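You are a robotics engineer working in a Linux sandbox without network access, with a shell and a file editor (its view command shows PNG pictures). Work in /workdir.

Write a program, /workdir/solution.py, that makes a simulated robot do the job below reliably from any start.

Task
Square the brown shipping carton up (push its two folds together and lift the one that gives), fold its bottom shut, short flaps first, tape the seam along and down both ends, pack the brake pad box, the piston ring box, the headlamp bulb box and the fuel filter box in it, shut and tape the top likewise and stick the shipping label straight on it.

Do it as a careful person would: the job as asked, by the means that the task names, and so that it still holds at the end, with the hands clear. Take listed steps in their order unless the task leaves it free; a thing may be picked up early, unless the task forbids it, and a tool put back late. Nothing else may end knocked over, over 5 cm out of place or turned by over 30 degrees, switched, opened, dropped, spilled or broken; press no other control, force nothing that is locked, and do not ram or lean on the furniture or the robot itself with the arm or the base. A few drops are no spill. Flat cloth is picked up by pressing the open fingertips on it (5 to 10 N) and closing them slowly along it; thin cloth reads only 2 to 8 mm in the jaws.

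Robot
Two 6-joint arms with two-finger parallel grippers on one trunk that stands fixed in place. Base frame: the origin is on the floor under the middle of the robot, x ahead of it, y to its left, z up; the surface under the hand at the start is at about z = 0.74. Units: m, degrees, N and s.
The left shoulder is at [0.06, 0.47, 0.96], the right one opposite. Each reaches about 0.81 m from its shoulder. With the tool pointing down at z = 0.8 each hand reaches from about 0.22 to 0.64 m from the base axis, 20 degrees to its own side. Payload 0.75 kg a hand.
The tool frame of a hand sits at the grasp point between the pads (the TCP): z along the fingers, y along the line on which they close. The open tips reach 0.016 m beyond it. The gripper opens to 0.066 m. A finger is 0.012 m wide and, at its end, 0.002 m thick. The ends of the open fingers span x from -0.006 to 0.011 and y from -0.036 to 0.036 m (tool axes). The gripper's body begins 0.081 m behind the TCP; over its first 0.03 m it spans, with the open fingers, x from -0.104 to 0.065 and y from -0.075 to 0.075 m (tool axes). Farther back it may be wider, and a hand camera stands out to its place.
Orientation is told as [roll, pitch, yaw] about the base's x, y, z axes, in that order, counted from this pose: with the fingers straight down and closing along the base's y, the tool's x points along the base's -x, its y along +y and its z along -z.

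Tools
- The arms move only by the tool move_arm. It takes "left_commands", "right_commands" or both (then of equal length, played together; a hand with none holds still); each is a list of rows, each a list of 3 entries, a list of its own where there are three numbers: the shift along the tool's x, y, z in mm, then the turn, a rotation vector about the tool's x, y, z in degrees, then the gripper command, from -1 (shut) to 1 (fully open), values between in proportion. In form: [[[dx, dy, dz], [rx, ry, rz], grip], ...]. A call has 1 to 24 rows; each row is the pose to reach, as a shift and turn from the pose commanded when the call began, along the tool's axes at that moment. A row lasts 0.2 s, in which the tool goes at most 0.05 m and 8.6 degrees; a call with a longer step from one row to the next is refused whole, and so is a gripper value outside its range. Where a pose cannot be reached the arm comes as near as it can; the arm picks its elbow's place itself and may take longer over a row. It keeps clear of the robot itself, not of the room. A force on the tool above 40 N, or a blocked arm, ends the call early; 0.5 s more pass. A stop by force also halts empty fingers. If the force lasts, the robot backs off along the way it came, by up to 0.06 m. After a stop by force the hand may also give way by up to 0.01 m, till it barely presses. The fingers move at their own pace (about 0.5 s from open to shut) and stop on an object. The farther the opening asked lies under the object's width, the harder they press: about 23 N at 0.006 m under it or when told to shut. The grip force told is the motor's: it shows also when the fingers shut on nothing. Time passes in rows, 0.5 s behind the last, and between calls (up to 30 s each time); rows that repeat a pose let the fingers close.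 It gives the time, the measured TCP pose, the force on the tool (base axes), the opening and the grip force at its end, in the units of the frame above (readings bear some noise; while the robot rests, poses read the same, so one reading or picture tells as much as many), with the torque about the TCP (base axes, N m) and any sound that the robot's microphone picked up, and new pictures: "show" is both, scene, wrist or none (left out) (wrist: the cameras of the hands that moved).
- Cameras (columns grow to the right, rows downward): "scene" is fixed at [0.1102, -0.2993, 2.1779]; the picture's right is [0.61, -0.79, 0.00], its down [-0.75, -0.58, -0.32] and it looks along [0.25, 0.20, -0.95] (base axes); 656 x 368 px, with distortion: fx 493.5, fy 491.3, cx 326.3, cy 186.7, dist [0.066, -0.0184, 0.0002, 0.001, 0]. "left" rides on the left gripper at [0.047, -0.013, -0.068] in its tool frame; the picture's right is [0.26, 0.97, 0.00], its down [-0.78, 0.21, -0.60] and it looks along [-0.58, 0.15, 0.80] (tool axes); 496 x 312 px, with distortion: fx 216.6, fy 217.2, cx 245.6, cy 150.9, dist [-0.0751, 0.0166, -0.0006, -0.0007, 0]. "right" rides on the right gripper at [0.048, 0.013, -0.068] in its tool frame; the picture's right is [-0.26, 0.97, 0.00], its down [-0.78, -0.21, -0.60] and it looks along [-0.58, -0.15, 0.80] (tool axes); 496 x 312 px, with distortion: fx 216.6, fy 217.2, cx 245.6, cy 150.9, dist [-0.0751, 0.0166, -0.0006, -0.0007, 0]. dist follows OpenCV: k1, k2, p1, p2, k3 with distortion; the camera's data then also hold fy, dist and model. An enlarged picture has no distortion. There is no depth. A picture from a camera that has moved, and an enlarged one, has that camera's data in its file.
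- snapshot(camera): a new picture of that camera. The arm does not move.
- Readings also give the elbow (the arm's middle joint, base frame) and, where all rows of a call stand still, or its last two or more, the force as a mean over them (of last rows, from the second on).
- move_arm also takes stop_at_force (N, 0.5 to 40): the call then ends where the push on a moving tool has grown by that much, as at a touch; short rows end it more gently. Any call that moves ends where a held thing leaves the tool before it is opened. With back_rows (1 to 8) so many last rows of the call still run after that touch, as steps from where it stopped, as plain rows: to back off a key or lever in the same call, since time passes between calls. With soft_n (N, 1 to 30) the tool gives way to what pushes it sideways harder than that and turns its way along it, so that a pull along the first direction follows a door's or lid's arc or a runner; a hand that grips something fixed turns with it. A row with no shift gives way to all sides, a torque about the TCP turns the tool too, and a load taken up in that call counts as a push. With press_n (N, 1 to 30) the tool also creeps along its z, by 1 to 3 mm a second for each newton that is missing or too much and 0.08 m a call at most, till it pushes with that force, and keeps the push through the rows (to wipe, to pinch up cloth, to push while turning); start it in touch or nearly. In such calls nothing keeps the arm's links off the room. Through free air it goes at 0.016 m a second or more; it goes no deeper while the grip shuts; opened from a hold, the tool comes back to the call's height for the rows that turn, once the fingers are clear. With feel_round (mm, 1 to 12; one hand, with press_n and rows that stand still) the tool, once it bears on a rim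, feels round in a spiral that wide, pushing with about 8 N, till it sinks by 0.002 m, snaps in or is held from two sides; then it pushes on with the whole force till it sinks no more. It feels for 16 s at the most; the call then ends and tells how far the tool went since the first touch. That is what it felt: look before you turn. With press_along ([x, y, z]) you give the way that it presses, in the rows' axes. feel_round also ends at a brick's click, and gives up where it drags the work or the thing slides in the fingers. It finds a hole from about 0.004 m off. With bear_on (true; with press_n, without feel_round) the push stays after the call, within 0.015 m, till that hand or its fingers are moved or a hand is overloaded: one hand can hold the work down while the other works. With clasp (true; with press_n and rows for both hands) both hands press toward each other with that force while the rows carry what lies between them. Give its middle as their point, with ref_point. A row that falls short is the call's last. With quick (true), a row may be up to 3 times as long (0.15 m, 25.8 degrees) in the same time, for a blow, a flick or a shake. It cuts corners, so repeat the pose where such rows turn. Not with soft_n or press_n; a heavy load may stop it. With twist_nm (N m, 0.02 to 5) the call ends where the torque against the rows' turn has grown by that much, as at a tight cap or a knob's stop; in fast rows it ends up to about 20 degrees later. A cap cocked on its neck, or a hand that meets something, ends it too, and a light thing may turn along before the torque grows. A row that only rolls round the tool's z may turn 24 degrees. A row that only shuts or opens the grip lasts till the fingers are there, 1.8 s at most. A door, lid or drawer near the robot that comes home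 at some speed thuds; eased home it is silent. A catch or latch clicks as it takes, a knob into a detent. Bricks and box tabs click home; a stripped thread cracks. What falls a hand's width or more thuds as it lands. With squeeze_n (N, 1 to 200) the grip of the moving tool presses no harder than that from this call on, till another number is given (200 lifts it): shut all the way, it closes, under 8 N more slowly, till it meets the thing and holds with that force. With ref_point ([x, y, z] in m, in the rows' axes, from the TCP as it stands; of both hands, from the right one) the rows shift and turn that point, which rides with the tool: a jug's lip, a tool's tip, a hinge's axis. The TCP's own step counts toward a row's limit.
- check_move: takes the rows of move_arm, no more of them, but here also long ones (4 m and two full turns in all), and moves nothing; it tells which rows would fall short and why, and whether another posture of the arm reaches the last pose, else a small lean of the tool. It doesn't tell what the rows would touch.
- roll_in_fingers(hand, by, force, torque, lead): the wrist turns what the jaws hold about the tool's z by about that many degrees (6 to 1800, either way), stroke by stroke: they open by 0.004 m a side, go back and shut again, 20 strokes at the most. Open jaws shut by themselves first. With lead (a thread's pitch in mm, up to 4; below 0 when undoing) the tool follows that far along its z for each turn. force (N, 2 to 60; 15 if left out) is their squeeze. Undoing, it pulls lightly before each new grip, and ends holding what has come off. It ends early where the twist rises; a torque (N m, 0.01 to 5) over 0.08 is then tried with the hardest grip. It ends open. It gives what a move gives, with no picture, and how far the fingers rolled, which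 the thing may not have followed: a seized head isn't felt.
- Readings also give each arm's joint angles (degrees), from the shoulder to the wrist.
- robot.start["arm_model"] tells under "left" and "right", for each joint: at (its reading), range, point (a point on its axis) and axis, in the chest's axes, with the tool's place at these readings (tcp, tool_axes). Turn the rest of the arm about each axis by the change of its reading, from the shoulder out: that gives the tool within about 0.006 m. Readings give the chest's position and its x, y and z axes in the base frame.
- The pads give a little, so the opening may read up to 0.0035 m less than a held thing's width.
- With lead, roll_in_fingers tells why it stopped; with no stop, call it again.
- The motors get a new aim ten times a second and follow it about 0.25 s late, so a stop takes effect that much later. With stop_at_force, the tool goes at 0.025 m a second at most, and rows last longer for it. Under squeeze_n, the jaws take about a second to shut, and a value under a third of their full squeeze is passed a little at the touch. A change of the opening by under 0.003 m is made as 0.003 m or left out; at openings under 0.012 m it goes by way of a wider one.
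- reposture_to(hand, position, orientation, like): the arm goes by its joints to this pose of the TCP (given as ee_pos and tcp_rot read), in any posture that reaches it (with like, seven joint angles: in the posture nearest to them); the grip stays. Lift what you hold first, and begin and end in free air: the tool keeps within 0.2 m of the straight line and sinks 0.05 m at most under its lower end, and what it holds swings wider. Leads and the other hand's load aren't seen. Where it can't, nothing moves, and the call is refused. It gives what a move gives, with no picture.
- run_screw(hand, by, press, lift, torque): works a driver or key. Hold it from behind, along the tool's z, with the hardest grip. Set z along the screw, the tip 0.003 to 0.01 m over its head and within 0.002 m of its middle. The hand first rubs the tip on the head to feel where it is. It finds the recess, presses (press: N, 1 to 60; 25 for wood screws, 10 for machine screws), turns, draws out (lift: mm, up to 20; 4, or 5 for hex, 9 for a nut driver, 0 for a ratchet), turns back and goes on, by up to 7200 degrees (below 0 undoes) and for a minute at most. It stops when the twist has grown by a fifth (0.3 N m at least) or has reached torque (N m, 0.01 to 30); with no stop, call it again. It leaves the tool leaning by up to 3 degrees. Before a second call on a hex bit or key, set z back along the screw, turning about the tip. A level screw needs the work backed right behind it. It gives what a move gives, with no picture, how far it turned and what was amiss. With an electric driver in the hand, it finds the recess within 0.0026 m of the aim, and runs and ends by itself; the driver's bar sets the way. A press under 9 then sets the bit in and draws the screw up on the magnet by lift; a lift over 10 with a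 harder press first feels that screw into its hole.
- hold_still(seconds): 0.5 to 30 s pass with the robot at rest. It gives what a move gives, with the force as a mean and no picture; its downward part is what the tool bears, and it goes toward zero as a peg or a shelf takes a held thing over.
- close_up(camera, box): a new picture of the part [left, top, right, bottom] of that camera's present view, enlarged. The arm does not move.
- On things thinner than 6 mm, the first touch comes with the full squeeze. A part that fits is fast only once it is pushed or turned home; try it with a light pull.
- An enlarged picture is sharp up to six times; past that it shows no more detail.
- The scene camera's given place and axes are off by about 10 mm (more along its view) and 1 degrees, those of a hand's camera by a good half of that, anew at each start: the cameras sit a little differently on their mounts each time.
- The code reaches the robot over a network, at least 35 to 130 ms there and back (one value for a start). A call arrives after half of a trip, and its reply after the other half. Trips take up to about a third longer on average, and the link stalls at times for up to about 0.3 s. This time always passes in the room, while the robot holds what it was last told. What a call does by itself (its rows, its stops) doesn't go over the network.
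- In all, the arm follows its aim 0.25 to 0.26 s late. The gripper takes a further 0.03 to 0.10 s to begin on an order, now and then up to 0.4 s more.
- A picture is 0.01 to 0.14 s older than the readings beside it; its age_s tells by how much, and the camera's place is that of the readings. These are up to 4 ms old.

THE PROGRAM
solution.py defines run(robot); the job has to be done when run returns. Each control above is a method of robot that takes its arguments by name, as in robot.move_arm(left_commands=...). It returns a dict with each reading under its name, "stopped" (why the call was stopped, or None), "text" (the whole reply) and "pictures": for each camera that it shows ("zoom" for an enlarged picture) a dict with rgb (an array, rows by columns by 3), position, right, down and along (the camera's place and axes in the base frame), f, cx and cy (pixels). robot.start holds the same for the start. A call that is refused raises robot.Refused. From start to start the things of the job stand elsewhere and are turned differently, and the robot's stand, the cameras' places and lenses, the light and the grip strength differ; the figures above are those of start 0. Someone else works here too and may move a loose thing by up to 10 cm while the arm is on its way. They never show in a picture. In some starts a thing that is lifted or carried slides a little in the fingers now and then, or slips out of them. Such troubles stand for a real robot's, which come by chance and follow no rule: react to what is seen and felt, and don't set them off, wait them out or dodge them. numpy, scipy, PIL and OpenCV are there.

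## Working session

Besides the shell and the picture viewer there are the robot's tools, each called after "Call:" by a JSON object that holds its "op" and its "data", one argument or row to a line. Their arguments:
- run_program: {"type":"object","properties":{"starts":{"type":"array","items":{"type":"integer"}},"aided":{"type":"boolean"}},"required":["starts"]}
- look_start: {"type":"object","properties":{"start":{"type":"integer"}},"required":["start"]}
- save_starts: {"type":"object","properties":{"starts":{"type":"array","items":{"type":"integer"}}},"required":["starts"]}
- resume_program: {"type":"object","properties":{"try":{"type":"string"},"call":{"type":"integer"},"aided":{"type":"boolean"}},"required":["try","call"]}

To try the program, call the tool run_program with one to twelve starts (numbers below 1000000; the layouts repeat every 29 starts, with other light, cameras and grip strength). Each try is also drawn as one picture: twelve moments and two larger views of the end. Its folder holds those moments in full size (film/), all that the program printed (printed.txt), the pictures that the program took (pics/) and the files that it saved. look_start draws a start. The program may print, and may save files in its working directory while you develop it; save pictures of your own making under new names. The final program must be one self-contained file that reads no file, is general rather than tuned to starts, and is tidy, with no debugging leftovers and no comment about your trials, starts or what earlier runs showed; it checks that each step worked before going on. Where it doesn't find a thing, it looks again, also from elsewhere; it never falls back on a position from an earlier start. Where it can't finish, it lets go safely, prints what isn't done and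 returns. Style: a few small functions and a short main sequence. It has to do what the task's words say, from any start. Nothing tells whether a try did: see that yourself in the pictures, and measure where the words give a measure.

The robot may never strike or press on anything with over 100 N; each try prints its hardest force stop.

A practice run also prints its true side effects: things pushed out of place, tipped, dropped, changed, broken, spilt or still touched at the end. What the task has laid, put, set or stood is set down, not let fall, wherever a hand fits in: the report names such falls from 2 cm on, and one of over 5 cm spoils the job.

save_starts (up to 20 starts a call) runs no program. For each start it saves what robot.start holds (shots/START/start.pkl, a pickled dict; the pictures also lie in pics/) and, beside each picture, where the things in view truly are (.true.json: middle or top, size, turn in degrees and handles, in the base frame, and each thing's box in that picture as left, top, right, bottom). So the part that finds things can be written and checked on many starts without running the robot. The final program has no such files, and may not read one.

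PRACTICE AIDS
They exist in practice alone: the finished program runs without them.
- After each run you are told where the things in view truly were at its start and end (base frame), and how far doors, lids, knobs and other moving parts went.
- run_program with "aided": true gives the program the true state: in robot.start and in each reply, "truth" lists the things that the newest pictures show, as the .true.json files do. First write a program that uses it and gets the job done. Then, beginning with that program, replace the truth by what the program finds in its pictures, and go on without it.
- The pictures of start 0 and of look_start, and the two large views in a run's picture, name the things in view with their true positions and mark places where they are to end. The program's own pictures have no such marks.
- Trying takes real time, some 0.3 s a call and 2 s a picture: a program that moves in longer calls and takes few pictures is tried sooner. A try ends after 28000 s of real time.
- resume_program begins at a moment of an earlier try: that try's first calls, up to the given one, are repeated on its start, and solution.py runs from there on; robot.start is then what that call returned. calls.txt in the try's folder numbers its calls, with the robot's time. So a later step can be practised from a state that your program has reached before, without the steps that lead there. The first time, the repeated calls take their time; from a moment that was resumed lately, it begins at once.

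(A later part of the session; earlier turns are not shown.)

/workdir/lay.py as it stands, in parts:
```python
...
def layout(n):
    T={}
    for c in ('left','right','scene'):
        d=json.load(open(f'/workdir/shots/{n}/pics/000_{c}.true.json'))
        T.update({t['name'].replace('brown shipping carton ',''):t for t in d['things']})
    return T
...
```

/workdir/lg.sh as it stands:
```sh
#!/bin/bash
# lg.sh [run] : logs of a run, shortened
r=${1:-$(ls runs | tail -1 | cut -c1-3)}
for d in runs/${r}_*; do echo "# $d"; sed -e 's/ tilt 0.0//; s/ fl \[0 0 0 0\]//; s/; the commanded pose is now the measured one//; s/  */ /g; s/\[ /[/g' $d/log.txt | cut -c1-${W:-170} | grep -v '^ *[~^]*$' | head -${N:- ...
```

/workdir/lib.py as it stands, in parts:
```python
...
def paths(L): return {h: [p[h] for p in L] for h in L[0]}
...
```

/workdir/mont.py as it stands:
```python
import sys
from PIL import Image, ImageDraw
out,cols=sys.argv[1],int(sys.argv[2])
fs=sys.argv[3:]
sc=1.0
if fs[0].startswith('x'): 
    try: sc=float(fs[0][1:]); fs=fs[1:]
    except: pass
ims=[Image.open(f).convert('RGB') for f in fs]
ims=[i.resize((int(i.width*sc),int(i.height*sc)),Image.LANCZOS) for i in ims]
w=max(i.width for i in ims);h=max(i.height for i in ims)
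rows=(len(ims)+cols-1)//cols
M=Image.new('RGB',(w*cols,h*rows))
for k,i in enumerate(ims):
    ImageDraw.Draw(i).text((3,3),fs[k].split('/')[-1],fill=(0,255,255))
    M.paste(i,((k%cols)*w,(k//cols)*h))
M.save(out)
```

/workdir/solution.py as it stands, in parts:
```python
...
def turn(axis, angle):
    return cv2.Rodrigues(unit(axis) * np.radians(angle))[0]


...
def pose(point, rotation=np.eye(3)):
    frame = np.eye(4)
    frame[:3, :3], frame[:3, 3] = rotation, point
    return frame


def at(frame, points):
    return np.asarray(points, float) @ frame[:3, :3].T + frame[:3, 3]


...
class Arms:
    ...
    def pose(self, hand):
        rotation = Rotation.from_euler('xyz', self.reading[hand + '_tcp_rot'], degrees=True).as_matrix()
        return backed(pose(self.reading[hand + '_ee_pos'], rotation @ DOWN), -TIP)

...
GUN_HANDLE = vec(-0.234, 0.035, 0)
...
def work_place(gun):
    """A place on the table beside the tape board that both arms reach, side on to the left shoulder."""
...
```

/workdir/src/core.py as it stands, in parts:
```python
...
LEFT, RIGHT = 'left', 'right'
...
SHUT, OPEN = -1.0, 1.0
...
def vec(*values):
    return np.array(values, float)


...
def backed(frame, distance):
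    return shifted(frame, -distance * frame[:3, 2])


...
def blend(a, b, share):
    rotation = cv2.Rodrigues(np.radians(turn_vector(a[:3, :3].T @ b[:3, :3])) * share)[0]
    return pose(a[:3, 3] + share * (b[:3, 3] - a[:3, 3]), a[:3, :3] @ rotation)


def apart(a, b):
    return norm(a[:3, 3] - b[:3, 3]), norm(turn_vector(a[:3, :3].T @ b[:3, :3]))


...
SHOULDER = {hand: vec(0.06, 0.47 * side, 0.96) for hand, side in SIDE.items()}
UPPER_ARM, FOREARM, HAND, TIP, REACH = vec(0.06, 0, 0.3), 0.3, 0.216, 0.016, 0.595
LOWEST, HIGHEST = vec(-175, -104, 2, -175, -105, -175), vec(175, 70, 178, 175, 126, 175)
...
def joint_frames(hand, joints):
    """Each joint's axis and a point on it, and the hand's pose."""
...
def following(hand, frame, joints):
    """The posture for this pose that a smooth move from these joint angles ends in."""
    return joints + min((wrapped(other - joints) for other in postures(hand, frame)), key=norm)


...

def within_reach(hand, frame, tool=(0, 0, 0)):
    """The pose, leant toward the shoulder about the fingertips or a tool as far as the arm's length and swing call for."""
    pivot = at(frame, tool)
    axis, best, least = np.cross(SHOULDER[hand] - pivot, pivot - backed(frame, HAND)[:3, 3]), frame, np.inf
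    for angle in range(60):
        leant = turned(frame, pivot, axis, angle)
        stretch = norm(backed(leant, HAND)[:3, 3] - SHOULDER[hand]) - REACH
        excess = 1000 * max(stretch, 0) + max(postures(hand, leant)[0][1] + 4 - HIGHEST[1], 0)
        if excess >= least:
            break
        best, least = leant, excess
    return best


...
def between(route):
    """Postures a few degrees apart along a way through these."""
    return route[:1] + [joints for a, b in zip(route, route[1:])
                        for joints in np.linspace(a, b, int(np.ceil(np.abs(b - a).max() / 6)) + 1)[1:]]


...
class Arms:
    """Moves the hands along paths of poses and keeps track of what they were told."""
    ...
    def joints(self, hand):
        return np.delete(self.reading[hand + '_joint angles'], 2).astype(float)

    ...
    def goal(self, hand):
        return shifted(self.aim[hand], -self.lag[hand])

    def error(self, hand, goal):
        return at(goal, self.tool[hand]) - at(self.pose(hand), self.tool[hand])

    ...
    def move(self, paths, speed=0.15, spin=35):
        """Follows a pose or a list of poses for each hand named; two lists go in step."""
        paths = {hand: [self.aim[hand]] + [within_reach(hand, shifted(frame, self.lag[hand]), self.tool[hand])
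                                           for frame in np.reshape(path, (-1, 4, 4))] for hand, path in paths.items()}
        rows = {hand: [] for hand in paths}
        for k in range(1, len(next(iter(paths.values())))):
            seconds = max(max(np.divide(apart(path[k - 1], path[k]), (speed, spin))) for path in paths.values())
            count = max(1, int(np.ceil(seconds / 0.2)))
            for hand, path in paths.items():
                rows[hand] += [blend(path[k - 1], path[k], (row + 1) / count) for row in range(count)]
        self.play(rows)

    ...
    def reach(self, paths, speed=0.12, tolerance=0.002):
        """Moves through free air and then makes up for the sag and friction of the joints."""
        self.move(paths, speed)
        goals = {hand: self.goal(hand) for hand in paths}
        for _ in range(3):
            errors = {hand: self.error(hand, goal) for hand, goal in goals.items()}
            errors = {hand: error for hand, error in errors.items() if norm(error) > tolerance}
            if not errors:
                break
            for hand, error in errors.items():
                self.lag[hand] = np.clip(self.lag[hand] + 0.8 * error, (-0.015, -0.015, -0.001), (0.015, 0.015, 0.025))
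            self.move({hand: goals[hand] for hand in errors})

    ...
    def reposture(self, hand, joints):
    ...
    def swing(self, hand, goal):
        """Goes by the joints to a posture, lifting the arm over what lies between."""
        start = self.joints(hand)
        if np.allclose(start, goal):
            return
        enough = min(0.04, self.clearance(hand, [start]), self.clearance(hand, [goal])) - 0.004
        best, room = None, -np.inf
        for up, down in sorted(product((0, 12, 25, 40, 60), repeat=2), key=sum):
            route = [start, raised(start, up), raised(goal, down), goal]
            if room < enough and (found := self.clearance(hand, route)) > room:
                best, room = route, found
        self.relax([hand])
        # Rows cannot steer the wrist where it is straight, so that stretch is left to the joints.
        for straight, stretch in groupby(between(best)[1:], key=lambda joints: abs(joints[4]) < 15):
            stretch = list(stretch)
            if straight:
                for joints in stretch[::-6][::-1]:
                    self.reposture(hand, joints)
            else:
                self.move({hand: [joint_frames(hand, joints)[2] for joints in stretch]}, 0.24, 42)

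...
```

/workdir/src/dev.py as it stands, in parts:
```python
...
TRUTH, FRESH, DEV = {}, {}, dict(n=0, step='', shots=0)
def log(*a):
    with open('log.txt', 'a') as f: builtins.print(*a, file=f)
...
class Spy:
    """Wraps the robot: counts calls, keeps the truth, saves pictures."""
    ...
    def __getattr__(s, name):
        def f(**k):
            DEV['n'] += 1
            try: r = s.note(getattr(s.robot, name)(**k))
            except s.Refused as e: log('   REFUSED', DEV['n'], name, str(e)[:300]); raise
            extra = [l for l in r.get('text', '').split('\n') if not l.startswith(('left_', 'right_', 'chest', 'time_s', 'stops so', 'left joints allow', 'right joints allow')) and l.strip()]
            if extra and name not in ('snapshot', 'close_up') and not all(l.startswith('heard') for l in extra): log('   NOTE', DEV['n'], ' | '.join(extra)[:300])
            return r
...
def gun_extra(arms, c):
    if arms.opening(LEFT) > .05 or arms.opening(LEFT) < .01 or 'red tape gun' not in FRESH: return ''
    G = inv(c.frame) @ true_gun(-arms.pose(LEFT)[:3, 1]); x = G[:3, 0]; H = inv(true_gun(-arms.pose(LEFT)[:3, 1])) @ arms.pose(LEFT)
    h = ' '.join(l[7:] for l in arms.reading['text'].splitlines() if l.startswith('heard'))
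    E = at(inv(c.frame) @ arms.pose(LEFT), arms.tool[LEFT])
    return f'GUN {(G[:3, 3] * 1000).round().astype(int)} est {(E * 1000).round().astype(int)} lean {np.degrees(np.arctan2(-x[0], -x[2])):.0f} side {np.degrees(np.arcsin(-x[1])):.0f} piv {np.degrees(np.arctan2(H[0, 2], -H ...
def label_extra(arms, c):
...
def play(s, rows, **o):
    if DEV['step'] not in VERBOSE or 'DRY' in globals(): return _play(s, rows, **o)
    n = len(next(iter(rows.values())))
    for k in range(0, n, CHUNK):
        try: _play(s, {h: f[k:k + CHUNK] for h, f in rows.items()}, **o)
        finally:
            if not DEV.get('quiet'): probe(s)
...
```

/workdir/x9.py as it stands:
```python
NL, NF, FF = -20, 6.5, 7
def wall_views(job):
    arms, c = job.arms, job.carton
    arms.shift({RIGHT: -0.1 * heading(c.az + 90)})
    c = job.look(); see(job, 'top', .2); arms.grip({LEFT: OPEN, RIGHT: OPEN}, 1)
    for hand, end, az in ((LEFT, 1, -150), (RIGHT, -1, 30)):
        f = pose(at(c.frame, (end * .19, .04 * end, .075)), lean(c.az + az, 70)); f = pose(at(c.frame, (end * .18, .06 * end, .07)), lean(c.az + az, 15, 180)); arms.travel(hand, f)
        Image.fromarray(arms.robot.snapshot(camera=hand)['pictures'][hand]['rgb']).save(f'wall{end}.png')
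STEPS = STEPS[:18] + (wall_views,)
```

```bash
cd /workdir; tail -n +5 runs/106*/log.txt | cut -c1-200
```

```text
0.2 [  4.6  58.7  43.1  75.7  82.8 -28. ] [  4.8  62.   43.   74.   82.8 -29. ] [18.4, -2.0, -8.4]
0.4 [  4.4  57.4  47.6  76.6  81.4 -31.3] [  4.7  60.9  47.2  74.9  81.5 -32. ] [17.1, -1.8, -8.7]
0.6 [  4.2  56.4  51.5  77.6  80.1 -34.3] [  4.5  60.   50.8  75.8  80.4 -34.8] [15.8, -1.8, -8.6]
0.8 [  4.   55.7  55.   78.7  79.  -37.1] [  4.3  59.2  54.6  77.1  79.1 -38. ] [15.5, -1.2, -9.0]
1 [  3.8  55.1  58.2  79.8  77.9 -39.9] [  3.9  58.3  58.3  78.4  78.  -41.1] [14.7, -1.6, -10.3]
1 [  3.8  55.1  58.2  79.8  77.9 -39.9] [  3.9  58.2  58.3  78.5  77.8 -41.1] [12.5, -1.2, -9.5]
0 [  4.8  60.5  37.7  74.8  84.4 -24.4] [  4.7  61.2  39.2  73.8  83.9 -26.2] [-14.8, 1.4, -3.1]
0 [  4.8  60.5  37.7  74.8  84.4 -24.4] [  4.7  61.3  39.   73.7  83.9 -26.2] [-14.8, 0.2, -2.5]
time_s: 774.1
left_ee_pos: [0.6403, 0.2309, 0.9398]
left_tcp_rot: [-72.2, -16.5, -6.6]
left_ft_force: [-14.8, 0.2, -2.5]
left_mean force: [-14.76, 1.13, -2.84]
left_torque: [0.15, -0.33, 0.11]
left_finger_gap: 0.0218
left_grasp_force: 29.0
left_joint angles: [4.7, 61.3, 0.0, 39.0, 73.7, 83.9, -26.2]
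left_elbow: [0.3509, 0.446, 1.0519]
right_ee_pos: [0.3875, -0.0681, 0.8607]
right_tcp_rot: [0.5, -40.4, 98.7]
right_ft_force: [-6.6, -8.3, 30.2]
right_mean force: [-6.76, -8.27, 29.37]
right_torque: [-0.09, 0.26, 0.19]
right_finger_gap: 0.0
right_grasp_force: 22.3
right_joint angles: [38.2, 30.0, 0.0, 96.1, -127.3, -45.6, 83.6]
right_elbow: [0.2191, -0.3447, 1.19]
left joints allow a turn about the tool's z of: [150.0, -200.0]
chest position: [-0.0004, -0.0001, 0.9601]
chest axes: [[1.0, 0.0, 0.0005], [0.0, 1.0, 0.0001], [-0.0005, -0.0001, 1.0]]
```

```bash
cd /workdir; cat > x10.py <<'E'
def run(robot):
    robot = Spy(robot); arms = Arms(robot); arms.grips[LEFT] = SHUT; arms.grips[RIGHT] = SHUT
    a = joint_frames(LEFT, vec(4.8,60.5,37.7,74.8,84.4,-24.4))[2]; b = joint_frames(LEFT, vec(3.8,55.1,58.2,79.8,77.9,-39.9))[2]
    arms.aim[LEFT] = a
    for u, n in ((1,2),(1,3),(0,12),(1,12),(0,12),(1,3),(0,12)):
        arms.play({LEFT: [blend(arms.aim[LEFT], blend(a, b, u), s) for s in np.linspace(0,1,n+1)[1:]]}); log(u, n, following(LEFT, arms.aim[LEFT], arms.joints(LEFT)).round(1), arms.joints(LEFT), arms.reading['left_ft_force'], arms.reading['time_s'])
E
./b.py -x x10.py
```

```text
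(no output)
```

Call:
{"op": "resume_program", "data": {
  "try": "104_start17",
  "call": 658,
  "aided": true
}}

```text
start 17: the program crashed; ended at 764 s after 1 calls; force stops 1, the hardest at 40 N; side effects: spares carton front top is still touched; tape gun is still touched; picture: runs/107_start17/film.png
truly, at the start (base frame, m): brake pad box middle [0.406, -0.43, 0.764], turned 56.0 degrees; brown shipping carton inside top [0.426, 0.155, 0.828], turned -94.0 degrees; piston ring box middle [0.492, -0.48, 0.76], turned 63.0 degrees; headlamp bulb box middle [0.481, -0.3, 0.769], turned 61.0 degrees; fuel filter box middle [0.568, -0.35, 0.768], turned 58.0 degrees; shipping label middle [0.539, 0.524, 0.824], turned -90.0 degrees; brown shipping carton back bottom flap middle [0.364, -0.011, 0.752], turned to 0.0 degrees (shut 90.0, open 0.0); brown shipping carton front bottom flap middle [0.377, 0.159, 0.742], turned to 0.0 degrees (shut 90.0, open 0.0); brown shipping carton left bottom flap middle [0.383, 0.193, 0.749], turned to 0.0 degrees (shut 90.0, open 0.0); brown shipping carton back wall middle [0.458, -0.018, 0.752], turned to 178.0 degrees (shut 90.0, open 0.0); brown shipping carton left wall middle [0.473, 0.187, 0.749], turned to 2.0 degrees (shut 90.0, open 0.0); brown shipping carton back top flap middle [0.551, -0.024, 0.752], turned to 0.0 degrees (shut 90.0, open 0.0); spares board middle [0.492, -0.381, 0.75], turned -30.0 degrees; brown shipping carton left top flap middle [0.562, 0.18, 0.749], turned to 0.0 degrees (shut 90.0, open 0.0); brown shipping carton front top flap middle [0.564, 0.145, 0.742], turned to 0.0 degrees (shut 90.0, open 0.0)
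truly, at the end (base frame, m): brown shipping carton middle [0.446, -0.039, 0.792], turned -140.0 degrees; shipping label middle [0.539, 0.524, 0.824], turned -90.0 degrees; brown shipping carton front top flap middle [0.419, -0.006, 0.843], turned to 90.3 degrees (shut 90.0, open 0.0); brown shipping carton right top flap middle [0.327, -0.024, 0.839], turned to 90.5 degrees (shut 90.0, open 0.0); red tape gun middle [0.575, 0.21, 0.848], turned -134.0 degrees; brown shipping carton right wall middle [0.294, -0.053, 0.792], turned to 87.7 degrees (shut 90.0, open 0.0); brown shipping carton back top flap middle [0.358, 0.057, 0.843], turned to 90.2 degrees (shut 90.0, open 0.0); brown shipping carton left top flap middle [0.45, 0.075, 0.838], turned to 91.7 degrees (shut 90.0, open 0.0); brown shipping carton back wall middle [0.33, 0.09, 0.792], turned to 92.3 degrees (shut 90.0, open 0.0); tape board middle [0.479, 0.442, 0.75], turned -90.0 degrees; carton leaflet middle [0.814, 0.058, 0.873], turned -87.0 degrees; label feeder middle [0.565, 0.524, 0.786], turned -90.0 degrees; spares board middle [0.492, -0.381, 0.75], turned -30.0 degrees
truly, parts that move: brown shipping carton back bottom flap turns from 90 (shut) to 0 (open) degrees: 0 at the start, 0 to 0 on the way, 0 at the end; brown shipping carton front bottom flap turns from 90 (shut) to 0 (open) degrees: 0 at the start, 0 to 0 on the way, 0 at the end; brown shipping carton left bottom flap turns from 90 (shut) to 0 (open) degrees: 0 at the start, 0 to 0 on the way, 0 at the end; brown shipping carton back wall turns from 90 (shut) to 0 (open) degrees: 178 at the start, 92.3 to 178 on the way, 92.3 at the end; brown shipping carton left wall turns from 90 (shut) to 0 (open) degrees: 2 at the start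, 2 to 2 on the way, 2 at the end; brown shipping carton back top flap turns from 90 (shut) to 0 (open) degrees: 0 at the start, 0 to 90.2 on the way, 90.2 at the end; brown shipping carton left top flap turns from 90 (shut) to 0 (open) degrees: 0 at the start, 0 to 91.7 on the way, 91.7 at the end; brown shipping carton front top flap turns from 90 (shut) to 0 (open) degrees: 0 at the start, 0 to 90.3 on the way, 90.3 at the end
Traceback (most recent call last):
  File "solution.py", line 1187, in run
    arms.play({LEFT: [blend(arms.aim[LEFT], blend(a, b, u), s) for s in np.linspace(0,1,n+1)[1:]]}); log(u, n, following(LEFT, arms.aim[LEFT], arms.joints(LEFT)).round(1), arms.joints(LEFT), arms.reading['left_ft_force'], arms.reading['time_s'])
    ~~~~~~~~~^^^^^^^^^^^^^^^^^^^^^^^^^^^^^^^^^^^^^^^^^^^^^^^^^^^^^^^^^^^^^^^^^^^^^^^^^^^^^^^^^^^^^^
  File "solution.py", line 1145, in play
    if DEV['step'] not in VERBOSE or 'DRY' in globals(): return _play(s, rows, **o)
                                                                ~~~~~^^^^^^^^^^^^^^
  File "solution.py", line 240, in play
    self.call('move_arm', rows, **commands, **options)
    ~~~~~~~~~^^^^^^^^^^^^^^^^^^^^^^^^^^^^^^^^^^^^^^^^^
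  File "solution.py", line 228, in call
    raise Trouble(self.reading['stopped'])
<run_path>.Trouble: stopped in row 2 (left hand): the force on the tool passed its limit at 40 N (the readings are from after the stop); the commanded pose is now the measured one
```

```bash
cd /workdir; cat runs/107*/log.txt | cut -c1-200
```

```text
   NOTE 1 heard: snap | stopped in row 2 (left hand): the force on the tool passed its limit at 40 N (the readings are from after the stop); the commanded pose is now the measured one
```

```bash
cd /workdir; python3 - <<'E'
s=open('/workdir/src/core.py').read()
s=s.replace("0.3, 0.216, 0.016, 0.595","0.3, 0.216, 0.016, 0.59")
s=s.replace("""def within_reach(""",'''def stretch(hand, frame):
    return norm(backed(frame, HAND)[:3, 3] - SHOULDER[hand])


def seconds_for(hand, a, b, speed, spin):
    """A nearly straight arm has to bend slowly, or the friction of its elbow reads as a blow."""
    spans = stretch(hand, a), stretch(hand, b)
    return max(*np.divide(apart(a, b), (speed, spin)), np.ptp(spans) / np.interp(max(spans), (0.53, 0.57, REACH), (0.25, 0.06, 0.025)))


def within_reach(''',1)
s=s.replace("""        stretch = norm(backed(leant, HAND)[:3, 3] - SHOULDER[hand]) - REACH
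        excess = 1000 * max(stretch, 0) + ""","""        excess = 1000 * max(stretch(hand, leant) - REACH, 0) + """)
s=s.replace("seconds = max(max(np.divide(apart(path[k - 1], path[k]), (speed, spin))) for path in paths.values())","seconds = max(seconds_for(hand, path[k - 1], path[k], speed, spin) for hand, path in paths.items())")
s=s.replace("""        goals = {hand: self.goal(hand) for hand in paths}
        for _ in range(3):""","""        goals = {hand: self.goal(hand) for hand in paths}
        for hand in paths:
            if norm(self.error(hand, self.aim[hand])) > 0.04:  # rows are relative, and the robot has lost their origin
                self.reposture(hand, following(hand, self.aim[hand], self.joints(hand)))
        for _ in range(3):""")
s=s.replace("""        for straight, stretch in groupby(between(best)[1:], key=lambda joints: abs(joints[4]) < 15):
            stretch = list(stretch)
            if straight:
                for joints in stretch[::-6][::-1]:""","""        for straight, part in groupby(between(best)[1:], key=lambda joints: abs(joints[4]) < 15):
            part = list(part)
            if straight:
                for joints in part[::-6][::-1]:""").replace("for joints in stretch]}","for joints in part]}").replace("so that stretch is left","so that part is left")
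open('/workdir/src/core.py','w').write(s)
s=open('/workdir/src/dev.py').read()
s=s.replace("""q{arms.joints(LEFT).round().astype(int)} d{(following(LEFT, arms.aim[LEFT], arms.joints(LEFT)) - arms.joints(LEFT)).round(1)} ""","""d{(following(LEFT, arms.aim[LEFT], arms.joints(LEFT)) - arms.joints(LEFT)).round().astype(int)} """)
open('/workdir/src/dev.py','w').write(s)
E
./b.py -r 102 16 -v tape_seam -x x9.py
```

```text
resume 102_start17 call 598
```

Call:
{"op": "resume_program", "data": {
  "try": "102_start17",
  "call": 598,
  "aided": true
}}

```text
start 17: the program ran to its end; ended at 765 s after 61 calls; force stops 1, the hardest at 40 N; side effects: spares carton front top is still touched; tape gun is still touched; picture: runs/108_start17/film.png
truly, at the start (base frame, m): brake pad box middle [0.406, -0.43, 0.764], turned 56.0 degrees; brown shipping carton inside top [0.426, 0.155, 0.828], turned -94.0 degrees; piston ring box middle [0.492, -0.48, 0.76], turned 63.0 degrees; headlamp bulb box middle [0.481, -0.3, 0.769], turned 61.0 degrees; fuel filter box middle [0.568, -0.35, 0.768], turned 58.0 degrees; shipping label middle [0.539, 0.524, 0.824], turned -90.0 degrees; brown shipping carton back bottom flap middle [0.364, -0.011, 0.752], turned to 0.0 degrees (shut 90.0, open 0.0); brown shipping carton front bottom flap middle [0.377, 0.159, 0.742], turned to 0.0 degrees (shut 90.0, open 0.0); brown shipping carton left bottom flap middle [0.383, 0.193, 0.749], turned to 0.0 degrees (shut 90.0, open 0.0); brown shipping carton back wall middle [0.458, -0.018, 0.752], turned to 178.0 degrees (shut 90.0, open 0.0); brown shipping carton left wall middle [0.473, 0.187, 0.749], turned to 2.0 degrees (shut 90.0, open 0.0); brown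 shipping carton back top flap middle [0.551, -0.024, 0.752], turned to 0.0 degrees (shut 90.0, open 0.0); spares board middle [0.492, -0.381, 0.75], turned -30.0 degrees; brown shipping carton left top flap middle [0.562, 0.18, 0.749], turned to 0.0 degrees (shut 90.0, open 0.0); brown shipping carton front top flap middle [0.564, 0.145, 0.742], turned to 0.0 degrees (shut 90.0, open 0.0)
truly, at the end (base frame, m): brown shipping carton middle [0.446, -0.039, 0.792], turned -140.0 degrees; shipping label middle [0.539, 0.524, 0.824], turned -90.0 degrees; brown shipping carton front top flap middle [0.418, -0.006, 0.843], turned to 90.3 degrees (shut 90.0, open 0.0); brown shipping carton right top flap middle [0.326, -0.024, 0.839], turned to 90.5 degrees (shut 90.0, open 0.0); red tape gun middle [0.578, 0.21, 0.853], turned -136.0 degrees; brown shipping carton right wall middle [0.294, -0.053, 0.792], turned to 87.7 degrees (shut 90.0, open 0.0); brown shipping carton back top flap middle [0.358, 0.057, 0.843], turned to 90.2 degrees (shut 90.0, open 0.0); brown shipping carton left top flap middle [0.449, 0.074, 0.838], turned to 91.9 degrees (shut 90.0, open 0.0); brown shipping carton back wall middle [0.33, 0.09, 0.792], turned to 92.3 degrees (shut 90.0, open 0.0); carton leaflet middle [0.814, 0.058, 0.873], turned -87.0 degrees; tape board middle [0.479, 0.442, 0.75], turned -90.0 degrees; label feeder middle [0.565, 0.524, 0.786], turned -90.0 degrees; spares board middle [0.492, -0.381, 0.75], turned -30.0 degrees
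truly, parts that move: brown shipping carton back bottom flap turns from 90 (shut) to 0 (open) degrees: 0 at the start, 0 to 0 on the way, 0 at the end; brown shipping carton front bottom flap turns from 90 (shut) to 0 (open) degrees: 0 at the start, 0 to 0 on the way, 0 at the end; brown shipping carton left bottom flap turns from 90 (shut) to 0 (open) degrees: 0 at the start, 0 to 0 on the way, 0 at the end; brown shipping carton back wall turns from 90 (shut) to 0 (open) degrees: 178 at the start, 92.1 to 178 on the way, 92.3 at the end; brown shipping carton left wall turns from 90 (shut) to 0 (open) degrees: 2 at the start, 2 to 2 on the way, 2 at the end; brown shipping carton back top flap turns from 90 (shut) to 0 (open) degrees: 0 at the start, 0 to 90.3 on the way, 90.2 at the end; brown shipping carton left top flap turns from 90 (shut) to 0 (open) degrees: 0 at the start, 0 to 91.9 on the way, 91.9 at the end; brown shipping carton front top flap turns from 90 (shut) to 0 (open) degrees: 0 at the start, 0 to 90.4 on the way, 90.3 at the end
```

```bash
cd /workdir; N=200 W=220 ./lg.sh 108 | sed -e 's/ based//' | cut -c1-150 | grep -vE "^ 6[234][0-9] "; python3 mont.py v/a.png 3 runs/108*/0*.png $(ls runs/108*/wall*.png 2>/dev/null)
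```

```text
# runs/108_start17
== 16 tape_seam call 599 t=717.7
 604 reached (0.387,0.024) az 40 sh 92 GUN [-146 -2 13] est [-146 -10 14] lean -23 side -3 piv 42 tw 2 F[8 3 7] d[2 1 -1 1 0 2] 
 606 GUN [-146 2 8] est [-138 -9 13] lean -20 side -3 piv 41 tw -0 F[-9 -12 10] d[0 -1 1 0 0 -2] 
 608 GUN [-136 3 -4] est [-113 -8 10] lean -18 side -3 piv 41 tw -3 F[-9 -10 4] d[0 -1 1 0 0 -4] rip, snap, rip
 610 GUN [-136 1 -4] est [-112 -3 11] lean -17 side -2 piv 43 tw -4 F[-8 -12 -2] d[0 -2 0 0 1 -5] 
 612 (0.388,0.024) az 40 sh 92 GUN [-135 1 4] est [-112 7 19] lean -18 side -0 piv 46 tw -4 F[-4 -5 -8] d[0 -3 -1 -1 1 -5] snap, rip
 614 GUN [-136 -2 42] est [-111 3 58] lean -20 side -1 piv 46 tw -4 F[2 6 -8] d[-1 -1 -2 -1 1 -2] 
 616 (0.388,0.025) az 40 sh 92 GUN [-102 -15 77] est [-95 -6 85] lean -27 side 1 piv 47 tw 0 F[0 1 -4] d[0 -1 -2 0 0 -1] rip
 618 GUN [-113 -8 64] est [-108 3 65] lean -6 side 1 piv 48 tw 1 F[-6 -11 2] d[0 -3 0 0 -1 1] 
 650 GUN [51 1 64] est [60 2 53] lean 11 side -1 piv 45 tw 0 F[-3 5 9] d[-1 1 0 0 1 -2] rip
 652 (0.388,0.025) az 40 sh 92 fl [91 92 90 90] GUN [78 -1 64] est [87 0 53] lean 11 side -1 piv 45 tw 0 F[-2 6 9] d[-1 1 0 0 1 -2] rip
 654 GUN [101 -3 64] est [110 -1 53] lean 11 side -1 piv 45 tw 0 F[-3 4 9] d[-1 1 0 -1 1 -2] rip
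 656 GUN [122 -4 64] est [132 -1 52] lean 12 side -1 piv 45 tw 0 F[-3 5 9] d[-1 1 0 -1 0 -2] rip
 658 (0.388,0.025) az 40 sh 92 fl [90 92 90 90] GUN [168 5 40] est [161 7 15] lean 65 side 1 piv 45 tw 0 F[-9 8 -3] d[0 -1 0 2 0 1] 
 NOTE 659 heard: snap | stopped in row 7 (left hand): the force on the tool passed its limit at 40 N (the readings are from after the stop)
ion.py", line 249, in play
 self.call('move_arm', rows, **commands, **options)
 File "solution.py", line 237, in call
 raise Trouble(self.reading['stopped'])
<run_path>.Trouble: stopped in row 7 (left hand): the force on the tool passed its limit at 40 N (the readings are from after the stop)
== end call 659 t 765.4Traceback (most recent call last):
  File "/workdir/mont.py", line 9, in <module>
    ims=[Image.open(f).convert('RGB') for f in fs]
         ~~~~~~~~~~^^^
    fp = builtins.open(filename, "rb")
FileNotFoundError: [Errno 2] No such file or directory: 'runs/108*/0*.png'
```

View /workdir/v/a.png

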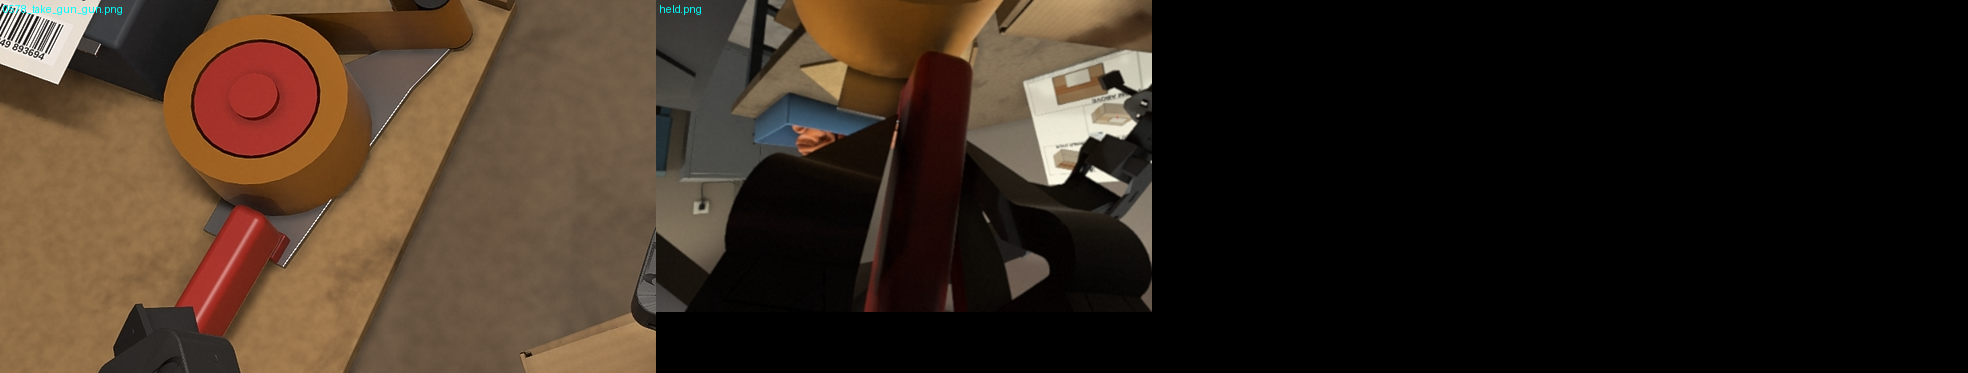

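```bash
cd /workdir; rm v/a.png; cat > x10.py <<'E'
def run(robot):
    robot = Spy(robot); arms = Arms(robot); arms.grips[LEFT] = SHUT; arms.grips[RIGHT] = SHUT
    a = joint_frames(LEFT, vec(4.8,60.5,39.7,74.8,84.4,-24.4))[2]; b = joint_frames(LEFT, vec(3.8,55.1,58.2,79.8,77.9,-39.9))[2]
    arms.aim[LEFT] = a
    def go(f, n, tag):
        try: arms.play({LEFT: [blend(arms.aim[LEFT], f, s) for s in np.linspace(0,1,n+1)[1:]]})
        except Trouble as t: tag += ' STOP'
        robot.snapshot(camera='scene')
        log(tag, n, following(LEFT, arms.aim[LEFT], arms.joints(LEFT)).round(1), arms.joints(LEFT), arms.reading['left_ft_force'], arms.reading['time_s'], TRUTH['red tape gun']['centre'], arms.heard); arms.heard = ''
    def home():
        arms.reposture(LEFT, vec(4.8,60.5,39.7,74.8,84.4,-24.4)); go(a, 2, 'home')
    home()
    for n in (20, 12, 7, 4):
        go(b, n, 'down'); go(b, 3, 'rest'); home()
E
./b.py -x x10.py
```

```text
(no output)
```

Call:
{"op": "resume_program", "data": {
  "try": "108_start17",
  "call": 658,
  "aided": true
}}

```text
start 17: the program ran to its end; ended at 792 s after 31 calls; force stops 1, the hardest at 40 N; side effects: spares carton front top is still touched; tape gun is still touched; picture: runs/109_start17/film.png
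truly, at the start (base frame, m): brake pad box middle [0.406, -0.43, 0.764], turned 56.0 degrees; brown shipping carton inside top [0.426, 0.155, 0.828], turned -94.0 degrees; piston ring box middle [0.492, -0.48, 0.76], turned 63.0 degrees; headlamp bulb box middle [0.481, -0.3, 0.769], turned 61.0 degrees; fuel filter box middle [0.568, -0.35, 0.768], turned 58.0 degrees; shipping label middle [0.539, 0.524, 0.824], turned -90.0 degrees; brown shipping carton back bottom flap middle [0.364, -0.011, 0.752], turned to 0.0 degrees (shut 90.0, open 0.0); brown shipping carton front bottom flap middle [0.377, 0.159, 0.742], turned to 0.0 degrees (shut 90.0, open 0.0); brown shipping carton left bottom flap middle [0.383, 0.193, 0.749], turned to 0.0 degrees (shut 90.0, open 0.0); brown shipping carton back wall middle [0.458, -0.018, 0.752], turned to 178.0 degrees (shut 90.0, open 0.0); brown shipping carton left wall middle [0.473, 0.187, 0.749], turned to 2.0 degrees (shut 90.0, open 0.0); brown shipping carton back top flap middle [0.551, -0.024, 0.752], turned to 0.0 degrees (shut 90.0, open 0.0); spares board middle [0.492, -0.381, 0.75], turned -30.0 degrees; brown shipping carton left top flap middle [0.562, 0.18, 0.749], turned to 0.0 degrees (shut 90.0, open 0.0); brown shipping carton front top flap middle [0.564, 0.145, 0.742], turned to 0.0 degrees (shut 90.0, open 0.0)
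truly, at the end (base frame, m): brown shipping carton middle [0.447, -0.039, 0.792], turned -140.0 degrees; shipping label middle [0.539, 0.524, 0.824], turned -90.0 degrees; brown shipping carton front top flap middle [0.419, -0.006, 0.843], turned to 90.3 degrees (shut 90.0, open 0.0); brown shipping carton right top flap middle [0.327, -0.023, 0.839], turned to 90.5 degrees (shut 90.0, open 0.0); red tape gun middle [0.592, 0.205, 0.931], turned -139.0 degrees; brown shipping carton right wall middle [0.295, -0.052, 0.792], turned to 87.7 degrees (shut 90.0, open 0.0); brown shipping carton back top flap middle [0.358, 0.057, 0.843], turned to 90.0 degrees (shut 90.0, open 0.0); brown shipping carton left top flap middle [0.45, 0.075, 0.838], turned to 91.9 degrees (shut 90.0, open 0.0); brown shipping carton back wall middle [0.33, 0.09, 0.792], turned to 92.3 degrees (shut 90.0, open 0.0); carton leaflet middle [0.814, 0.058, 0.873], turned -87.0 degrees; tape board middle [0.479, 0.442, 0.75], turned -90.0 degrees; label feeder middle [0.565, 0.524, 0.786], turned -90.0 degrees; spares board middle [0.492, -0.381, 0.75], turned -30.0 degrees
truly, parts that move: brown shipping carton back bottom flap turns from 90 (shut) to 0 (open) degrees: 0 at the start, 0 to 0 on the way, 0 at the end; brown shipping carton front bottom flap turns from 90 (shut) to 0 (open) degrees: 0 at the start, 0 to 0 on the way, 0 at the end; brown shipping carton left bottom flap turns from 90 (shut) to 0 (open) degrees: 0 at the start, 0 to 0 on the way, 0 at the end; brown shipping carton back wall turns from 90 (shut) to 0 (open) degrees: 178 at the start, 92.1 to 178 on the way, 92.3 at the end; brown shipping carton left wall turns from 90 (shut) to 0 (open) degrees: 2 at the start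, 2 to 2 on the way, 2 at the end; brown shipping carton back top flap turns from 90 (shut) to 0 (open) degrees: 0 at the start, 0 to 90.3 on the way, 90 at the end; brown shipping carton left top flap turns from 90 (shut) to 0 (open) degrees: 0 at the start, 0 to 91.9 on the way, 91.9 at the end; brown shipping carton front top flap turns from 90 (shut) to 0 (open) degrees: 0 at the start, 0 to 90.4 on the way, 90.3 at the end
```

```bash
cd /workdir; cat runs/109*/log.txt | cut -c1-200 | sed 's/  */ /g'
```

```text
home 2 [ 4.8 60.5 39.7 74.8 84.4 -24.4] [ 4.8 62.1 39.3 73.3 84.6 -25.3] [4.9, -0.7, -3.0] 765.4 [0.591, 0.204, 0.93] 
down 20 [ 3.8 55.1 58.2 79.8 77.9 -39.9] [ 4. 58. 58.6 78.3 77.7 -41.1] [13.5, -0.9, -8.8] 770.1 [0.58, 0.209, 0.881] 
rest 3 [ 3.8 55.1 58.2 79.8 77.9 -39.9] [ 4. 57.9 58.7 78.3 77.7 -41.1] [14.3, -0.4, -8.2] 771.4 [0.58, 0.209, 0.881] 
home 2 [ 4.8 60.5 39.7 74.8 84.4 -24.4] [ 4.7 61.4 40.9 74. 84. -26.5] [-14.4, 1.2, -3.6] 773.7 [0.592, 0.204, 0.93] 
down 12 [ 3.8 55.1 58.2 79.8 77.9 -39.9] [ 4. 58.3 58.1 78. 77.9 -40.8] [14.4, -0.5, -9.7] 776.8 [0.58, 0.209, 0.88] 
rest 3 [ 3.8 55.1 58.2 79.8 77.9 -39.9] [ 4. 58.2 58.2 78. 77.9 -40.8] [14.1, -0.3, -9.4] 778.2 [0.58, 0.209, 0.881] 
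home 2 [ 4.8 60.5 39.7 74.8 84.4 -24.4] [ 4.7 61.3 41. 74. 84. -26.4] [-14.1, 1.2, -2.5] 780.6 [0.591, 0.204, 0.931] 
down 7 [ 3.8 55.1 58.2 79.8 77.9 -39.9] [ 4. 58.4 57.8 78.2 77.8 -40.8] [14.8, -1.2, -8.5] 782.7 [0.581, 0.209, 0.881] 
rest 3 [ 3.8 55.1 58.2 79.8 77.9 -39.9] [ 4. 58.3 57.9 78.2 77.7 -40.8] [14.0, -0.8, -9.3] 784.0 [0.581, 0.209, 0.881] 
home 2 [ 4.8 60.5 39.7 74.8 84.4 -24.4] [ 4.7 61.6 40.3 73.8 84.1 -26.1] [-14.3, 1.4, -3.2] 786.3 [0.592, 0.204, 0.931] 
 NOTE 25 stopped in row 4 (left hand): the force on the tool passed its limit at 40 N (the readings are from after the stop); the commanded pose is now the measured one
down STOP 4 [ 4. 62.1 57.4 77.8 78.3 -39.4] [ 4. 62.3 57.2 77.8 78.2 -39.4] [-9.8, 0.8, 0.3] 788.1 [0.575, 0.209, 0.848] 
rest 3 [ 3.8 55.1 58.2 79.8 77.9 -39.9] [ 4. 56.9 58.6 78.6 77.8 -42. ] [0.5, -0.4, -7.9] 789.4 [0.582, 0.208, 0.892] 
home 2 [ 4.8 60.5 39.7 74.8 84.4 -24.4] [ 4.7 61.5 40.6 73.8 84.2 -26. ] [-15.2, 2.0, -2.7] 791.7 [0.592, 0.205, 0.931] 
```

```bash
cd /workdir; cat > x10.py <<'E'
def run(robot):
    robot = Spy(robot); arms = Arms(robot); arms.grips[LEFT] = SHUT; arms.grips[RIGHT] = SHUT
    qa = vec(4.8,60.5,39.7,74.8,84.4,-24.4); F = lambda q: joint_frames(LEFT, q)[2]
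    a = F(qa); b = F(vec(3.8,55.1,58.2,79.8,77.9,-39.9))
    def go(fs, tag):
        try: arms.play({LEFT: fs})
        except Trouble as t: tag += ' STOP ' + str(t)[11:17]
        log(tag, (following(LEFT, arms.aim[LEFT], arms.joints(LEFT)) - arms.joints(LEFT)).round(1), arms.joints(LEFT), arms.reading['left_ft_force'], arms.reading['time_s'])
    def home(q=qa): arms.reposture(LEFT, q)
    line = lambda a, b, n: [blend(a, b, s) for s in np.linspace(0, 1, n + 1)[1:]]
    jl = lambda q, d, n: [F(q + d * s) for s in np.linspace(0, 1, n + 1)[1:]]
    home(); go(line(a, b, 4) + [b] * 6, 'hold')
    home(); go(jl(qa, vec(0, -20, 0, 0, 0, 0), 12), 'q1 8/s')
    home(); go(jl(qa, vec(0, -20, 0, 0, 0, 0), 6), 'q1 17/s')
    q = qa - vec(0, 15, 0, 0, 0, 0)
    home(q); go(jl(q, vec(0, 0, 25, 0, 0, 0), 6), 'q2 21/s')
    home(q); go(jl(q, vec(0, -20, 50, 0, 0, 0), 12), 'both 8, 21')
    home(q); go(jl(q, vec(0, -20, 50, 0, 0, 0), 20), 'both 5, 12')
    q = qa + vec(0, -25, 20, 0, 0, 0)
    home(q); go(jl(q, vec(0, -20, 50, 0, 0, 0), 12), 'from 60 both 8, 21')
    home(q); go(jl(q, vec(0, -20, 50, 0, 0, 0), 7), 'from 60 both 14, 36')
E
sed -i "s/if extra and name not in/if 0 and extra and name not in/" src/dev.py; ./b.py -x x10.py; sed -i "s/if 0 and extra and name not in/if extra and name not in/" src/dev.py
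```

```text
(no output)
```

Call:
{"op": "resume_program", "data": {
  "try": "108_start17",
  "call": 658,
  "aided": true
}}

```text
start 17: the program crashed; ended at 772 s after 7 calls; force stops 4, the hardest at 40 N; side effects: tape gun is still touched; picture: runs/110_start17/film.png
truly, at the start (base frame, m): brake pad box middle [0.406, -0.43, 0.764], turned 56.0 degrees; brown shipping carton inside top [0.426, 0.155, 0.828], turned -94.0 degrees; piston ring box middle [0.492, -0.48, 0.76], turned 63.0 degrees; headlamp bulb box middle [0.481, -0.3, 0.769], turned 61.0 degrees; fuel filter box middle [0.568, -0.35, 0.768], turned 58.0 degrees; shipping label middle [0.539, 0.524, 0.824], turned -90.0 degrees; brown shipping carton back bottom flap middle [0.364, -0.011, 0.752], turned to 0.0 degrees (shut 90.0, open 0.0); brown shipping carton front bottom flap middle [0.377, 0.159, 0.742], turned to 0.0 degrees (shut 90.0, open 0.0); brown shipping carton left bottom flap middle [0.383, 0.193, 0.749], turned to 0.0 degrees (shut 90.0, open 0.0); brown shipping carton back wall middle [0.458, -0.018, 0.752], turned to 178.0 degrees (shut 90.0, open 0.0); brown shipping carton left wall middle [0.473, 0.187, 0.749], turned to 2.0 degrees (shut 90.0, open 0.0); brown shipping carton back top flap middle [0.551, -0.024, 0.752], turned to 0.0 degrees (shut 90.0, open 0.0); spares board middle [0.492, -0.381, 0.75], turned -30.0 degrees; brown shipping carton left top flap middle [0.562, 0.18, 0.749], turned to 0.0 degrees (shut 90.0, open 0.0); brown shipping carton front top flap middle [0.564, 0.145, 0.742], turned to 0.0 degrees (shut 90.0, open 0.0)
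truly, at the end (base frame, m): brown shipping carton middle [0.446, -0.039, 0.792], turned -140.0 degrees; shipping label middle [0.539, 0.524, 0.824], turned -90.0 degrees; brown shipping carton front top flap middle [0.418, -0.006, 0.843], turned to 90.3 degrees (shut 90.0, open 0.0); brown shipping carton right top flap middle [0.326, -0.024, 0.839], turned to 90.5 degrees (shut 90.0, open 0.0); red tape gun middle [0.589, 0.207, 0.917], turned -140.0 degrees; brown shipping carton right wall middle [0.294, -0.053, 0.792], turned to 87.7 degrees (shut 90.0, open 0.0); brown shipping carton back top flap middle [0.358, 0.057, 0.843], turned to 90.2 degrees (shut 90.0, open 0.0); brown shipping carton left top flap middle [0.449, 0.074, 0.838], turned to 91.9 degrees (shut 90.0, open 0.0); brown shipping carton back wall middle [0.33, 0.09, 0.792], turned to 92.3 degrees (shut 90.0, open 0.0); carton leaflet middle [0.814, 0.058, 0.873], turned -87.0 degrees; tape board middle [0.479, 0.442, 0.75], turned -90.0 degrees; label feeder middle [0.565, 0.524, 0.786], turned -90.0 degrees; spares board middle [0.492, -0.381, 0.75], turned -30.0 degrees
truly, parts that move: brown shipping carton back bottom flap turns from 90 (shut) to 0 (open) degrees: 0 at the start, 0 to 0 on the way, 0 at the end; brown shipping carton front bottom flap turns from 90 (shut) to 0 (open) degrees: 0 at the start, 0 to 0 on the way, 0 at the end; brown shipping carton left bottom flap turns from 90 (shut) to 0 (open) degrees: 0 at the start, 0 to 0 on the way, 0 at the end; brown shipping carton back wall turns from 90 (shut) to 0 (open) degrees: 178 at the start, 92.3 to 178 on the way, 92.3 at the end; brown shipping carton left wall turns from 90 (shut) to 0 (open) degrees: 2 at the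 start, 2 to 2 on the way, 2 at the end; brown shipping carton back top flap turns from 90 (shut) to 0 (open) degrees: 0 at the start, 0 to 90.2 on the way, 90.2 at the end; brown shipping carton left top flap turns from 90 (shut) to 0 (open) degrees: 0 at the start, 0 to 91.9 on the way, 91.9 at the end; brown shipping carton front top flap turns from 90 (shut) to 0 (open) degrees: 0 at the start, 0 to 90.3 on the way, 90.3 at the end
Traceback (most recent call last):
  File "solution.py", line 1209, in run
    home(q); go(jl(q, vec(0, 0, 25, 0, 0, 0), 6), 'q2 21/s')
    ~~~~^^^
  File "solution.py", line 1202, in home
    def home(q=qa): arms.reposture(LEFT, q)
                    ~~~~~~~~~~~~~~^^^^^^^^^
  File "solution.py", line 341, in reposture
    self.call('reposture_to', [hand], hand=hand, position=backed(frame, TIP)[:3, 3].tolist(),
    ~~~~~~~~~^^^^^^^^^^^^^^^^^^^^^^^^^^^^^^^^^^^^^^^^^^^^^^^^^^^^^^^^^^^^^^^^^^^^^^^^^^^^^^^^
  File "solution.py", line 237, in call
    raise Trouble(self.reading['stopped'])
<run_path>.Trouble: stopped (left hand): the force on the tool passed its limit at 40 N (the readings are from after the stop); the commanded pose is now the measured one
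```

```bash
cd /workdir; cat runs/110*/log.txt | cut -c1-200 | sed 's/  */ /g'
```

```text
hold STOP row 5 [ 0. -0.2 0.3 0. -0.1 0. ] [ 4. 62.8 55.1 76.7 78.8 -38.6] [-9.0, -0.2, -1.2] 765.9
q1 8/s STOP row 5 [-0. -0.1 0.2 -0. -0. -0.1] [ 4.7 61.7 40.1 73.1 84.2 -26.7] [-4.6, 0.2, -3.0] 768.5
q1 17/s STOP row 4 [-0. -0.3 0.4 0. -0.1 -0.1] [ 4.7 61.7 41. 72.8 84.1 -27.2] [4.5, 0.0, -4.3] 770.6
```

```bash
cd /workdir; cat lay.py; cat > k4.py <<'E'
exec(open('/workdir/solution.py').read())
import builtins; P=builtins.print
from lay import layout
rows=[]
for n in range(29):
    T=layout(n); lab=T['shipping label']; L=pose(vec(*lab['centre']), turn(Z, lab['yaw']+90)); G=pose(vec(*at(L,(-.155,-.164,0))[:2],.778),L[:3,:3])@pose(-GUN_HANDLE)
    p=work_place(G); t=vec(p['x'],p['y'],.96); b=T.get('spares board',{})
    rows.append((round(norm(t-SHOULDER[LEFT]),3),n,at(G,GUN_HANDLE)[:2].round(3),t[:2].round(3),round(p['az']),round(norm(t-SHOULDER[RIGHT]),3),b.get('centre',[0])[:2],b.get('yaw')))
for r in sorted(rows,key=lambda r:r[0]): P(*r)
E
python3 k4.py
```

```text
import json,numpy as np
def layout(n):
    T={}
    for c in ('left','right','scene'):
        d=json.load(open(f'/workdir/shots/{n}/pics/000_{c}.true.json'))
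        T.update({t['name'].replace('brown shipping carton ',''):t for t in d['things']})
    return T
if __name__=='__main__':
  for n in range(29):
    T=layout(n)
    f=lambda k,key='centre': np.round(np.ravel(T[k][key])[:2],3).tolist() if k in T else None
    y=lambda k:T.get(k,{}).get('yaw')
    try:
        a=np.array(T['left wall']['pivot']);b=np.array(T['back wall']['pivot'])
        c=(a+(b-a)/.24*.035)[:2].round(3),round(np.degrees(np.arctan2(*(a-b)[1::-1])))
    except KeyError: c=(None,None)
    print(n,'mid',*c,'gun',f('red tape gun','handles'),y('red tape gun'),'sp',f('spares board'),y('spares board'), 'lab',f('shipping label'), y('shipping label'))
0.537 22 [0.36  0.412] [0.39  0.047] 43 0.613 [0.374, -0.292] 0.0
0.54 11 [0.35  0.408] [0.39  0.043] 43 0.61 [0] None
0.552 23 [0.338 0.393] [0.39  0.028] 42 0.597 [0.436, -0.267] -89.0
0.553 6 [0.393 0.26 ] [0.388 0.025] 41 0.594 [0.547, -0.471] 12.0
0.553 17 [0.384 0.36 ] [0.389 0.025] 41 0.594 [0.492, -0.381] -30.0
0.553 27 [0.45  0.408] [0.435 0.063] 48 0.652 [0] None
0.553 28 [0.436 0.406] [0.421 0.051] 46 0.634 [0] None
0.554 12 [0.344 0.345] [0.39  0.025] 42 0.595 [0.448, -0.361] 81.0
0.555 1 [0.346 0.343] [0.39  0.023] 41 0.594 [0.491, -0.389] -180.0
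0.555 2 [0.333 0.303] [0.39  0.023] 41 0.594 [0.435, -0.402] 86.0
0.555 9 [0.363 0.308] [0.39  0.023] 41 0.594 [0.538, -0.418] 118.0
0.555 21 [0.38 0.26] [0.39  0.025] 42 0.595 [0.499, -0.504] -95.0
0.556 0 [0.4   0.358] [0.39  0.023] 41 0.593 [0.463, -0.368] -97.0
0.556 4 [0.35  0.308] [0.39  0.023] 41 0.593 [0.471, -0.371] 100.0
0.556 5 [0.353 0.293] [0.39  0.023] 41 0.593 [0.418, -0.406] 3.0
0.556 8 [0.43  0.358] [0.415 0.043] 45 0.624 [0.535, -0.364] 98.0
0.556 16 [0.371 0.384] [0.391 0.024] 42 0.594 [0.481, -0.322] 13.0
0.556 19 [0.35  0.258] [0.39  0.023] 41 0.593 [0.574, -0.453] 102.0
0.556 20 [0.4   0.308] [0.39  0.023] 41 0.593 [0.49, -0.345] -90.0
0.556 24 [0.35  0.258] [0.39  0.023] 41 0.593 [0.586, -0.495] 88.0
0.558 3 [0.343 0.255] [0.39 0.02] 41 0.59 [0.507, -0.492] -103.0
0.562 7 [0.381 0.247] [0.386 0.012] 40 0.582 [0.487, -0.42] -93.0
0.562 10 [0.343 0.25 ] [0.39  0.015] 41 0.586 [0.368, -0.451] 179.0
0.564 14 [0.364 0.247] [0.39  0.012] 41 0.584 [0.435, -0.443] -71.0
0.567 18 [0.342 0.244] [0.39  0.009] 41 0.581 [0.487, -0.476] 62.0
0.572 26 [0.352 0.238] [0.39  0.003] 40 0.577 [0] None
0.594 25 [0.445 0.24 ] [0.43  0.005] 43 0.602 [0] None
0.596 13 [0.344 0.209] [ 0.39  -0.026] 39 0.553 [0.44, -0.504] 0.0
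0.607 15 [0.322 0.196] [ 0.39  -0.039] 38 0.543 [0.404, -0.549] -177.0
```

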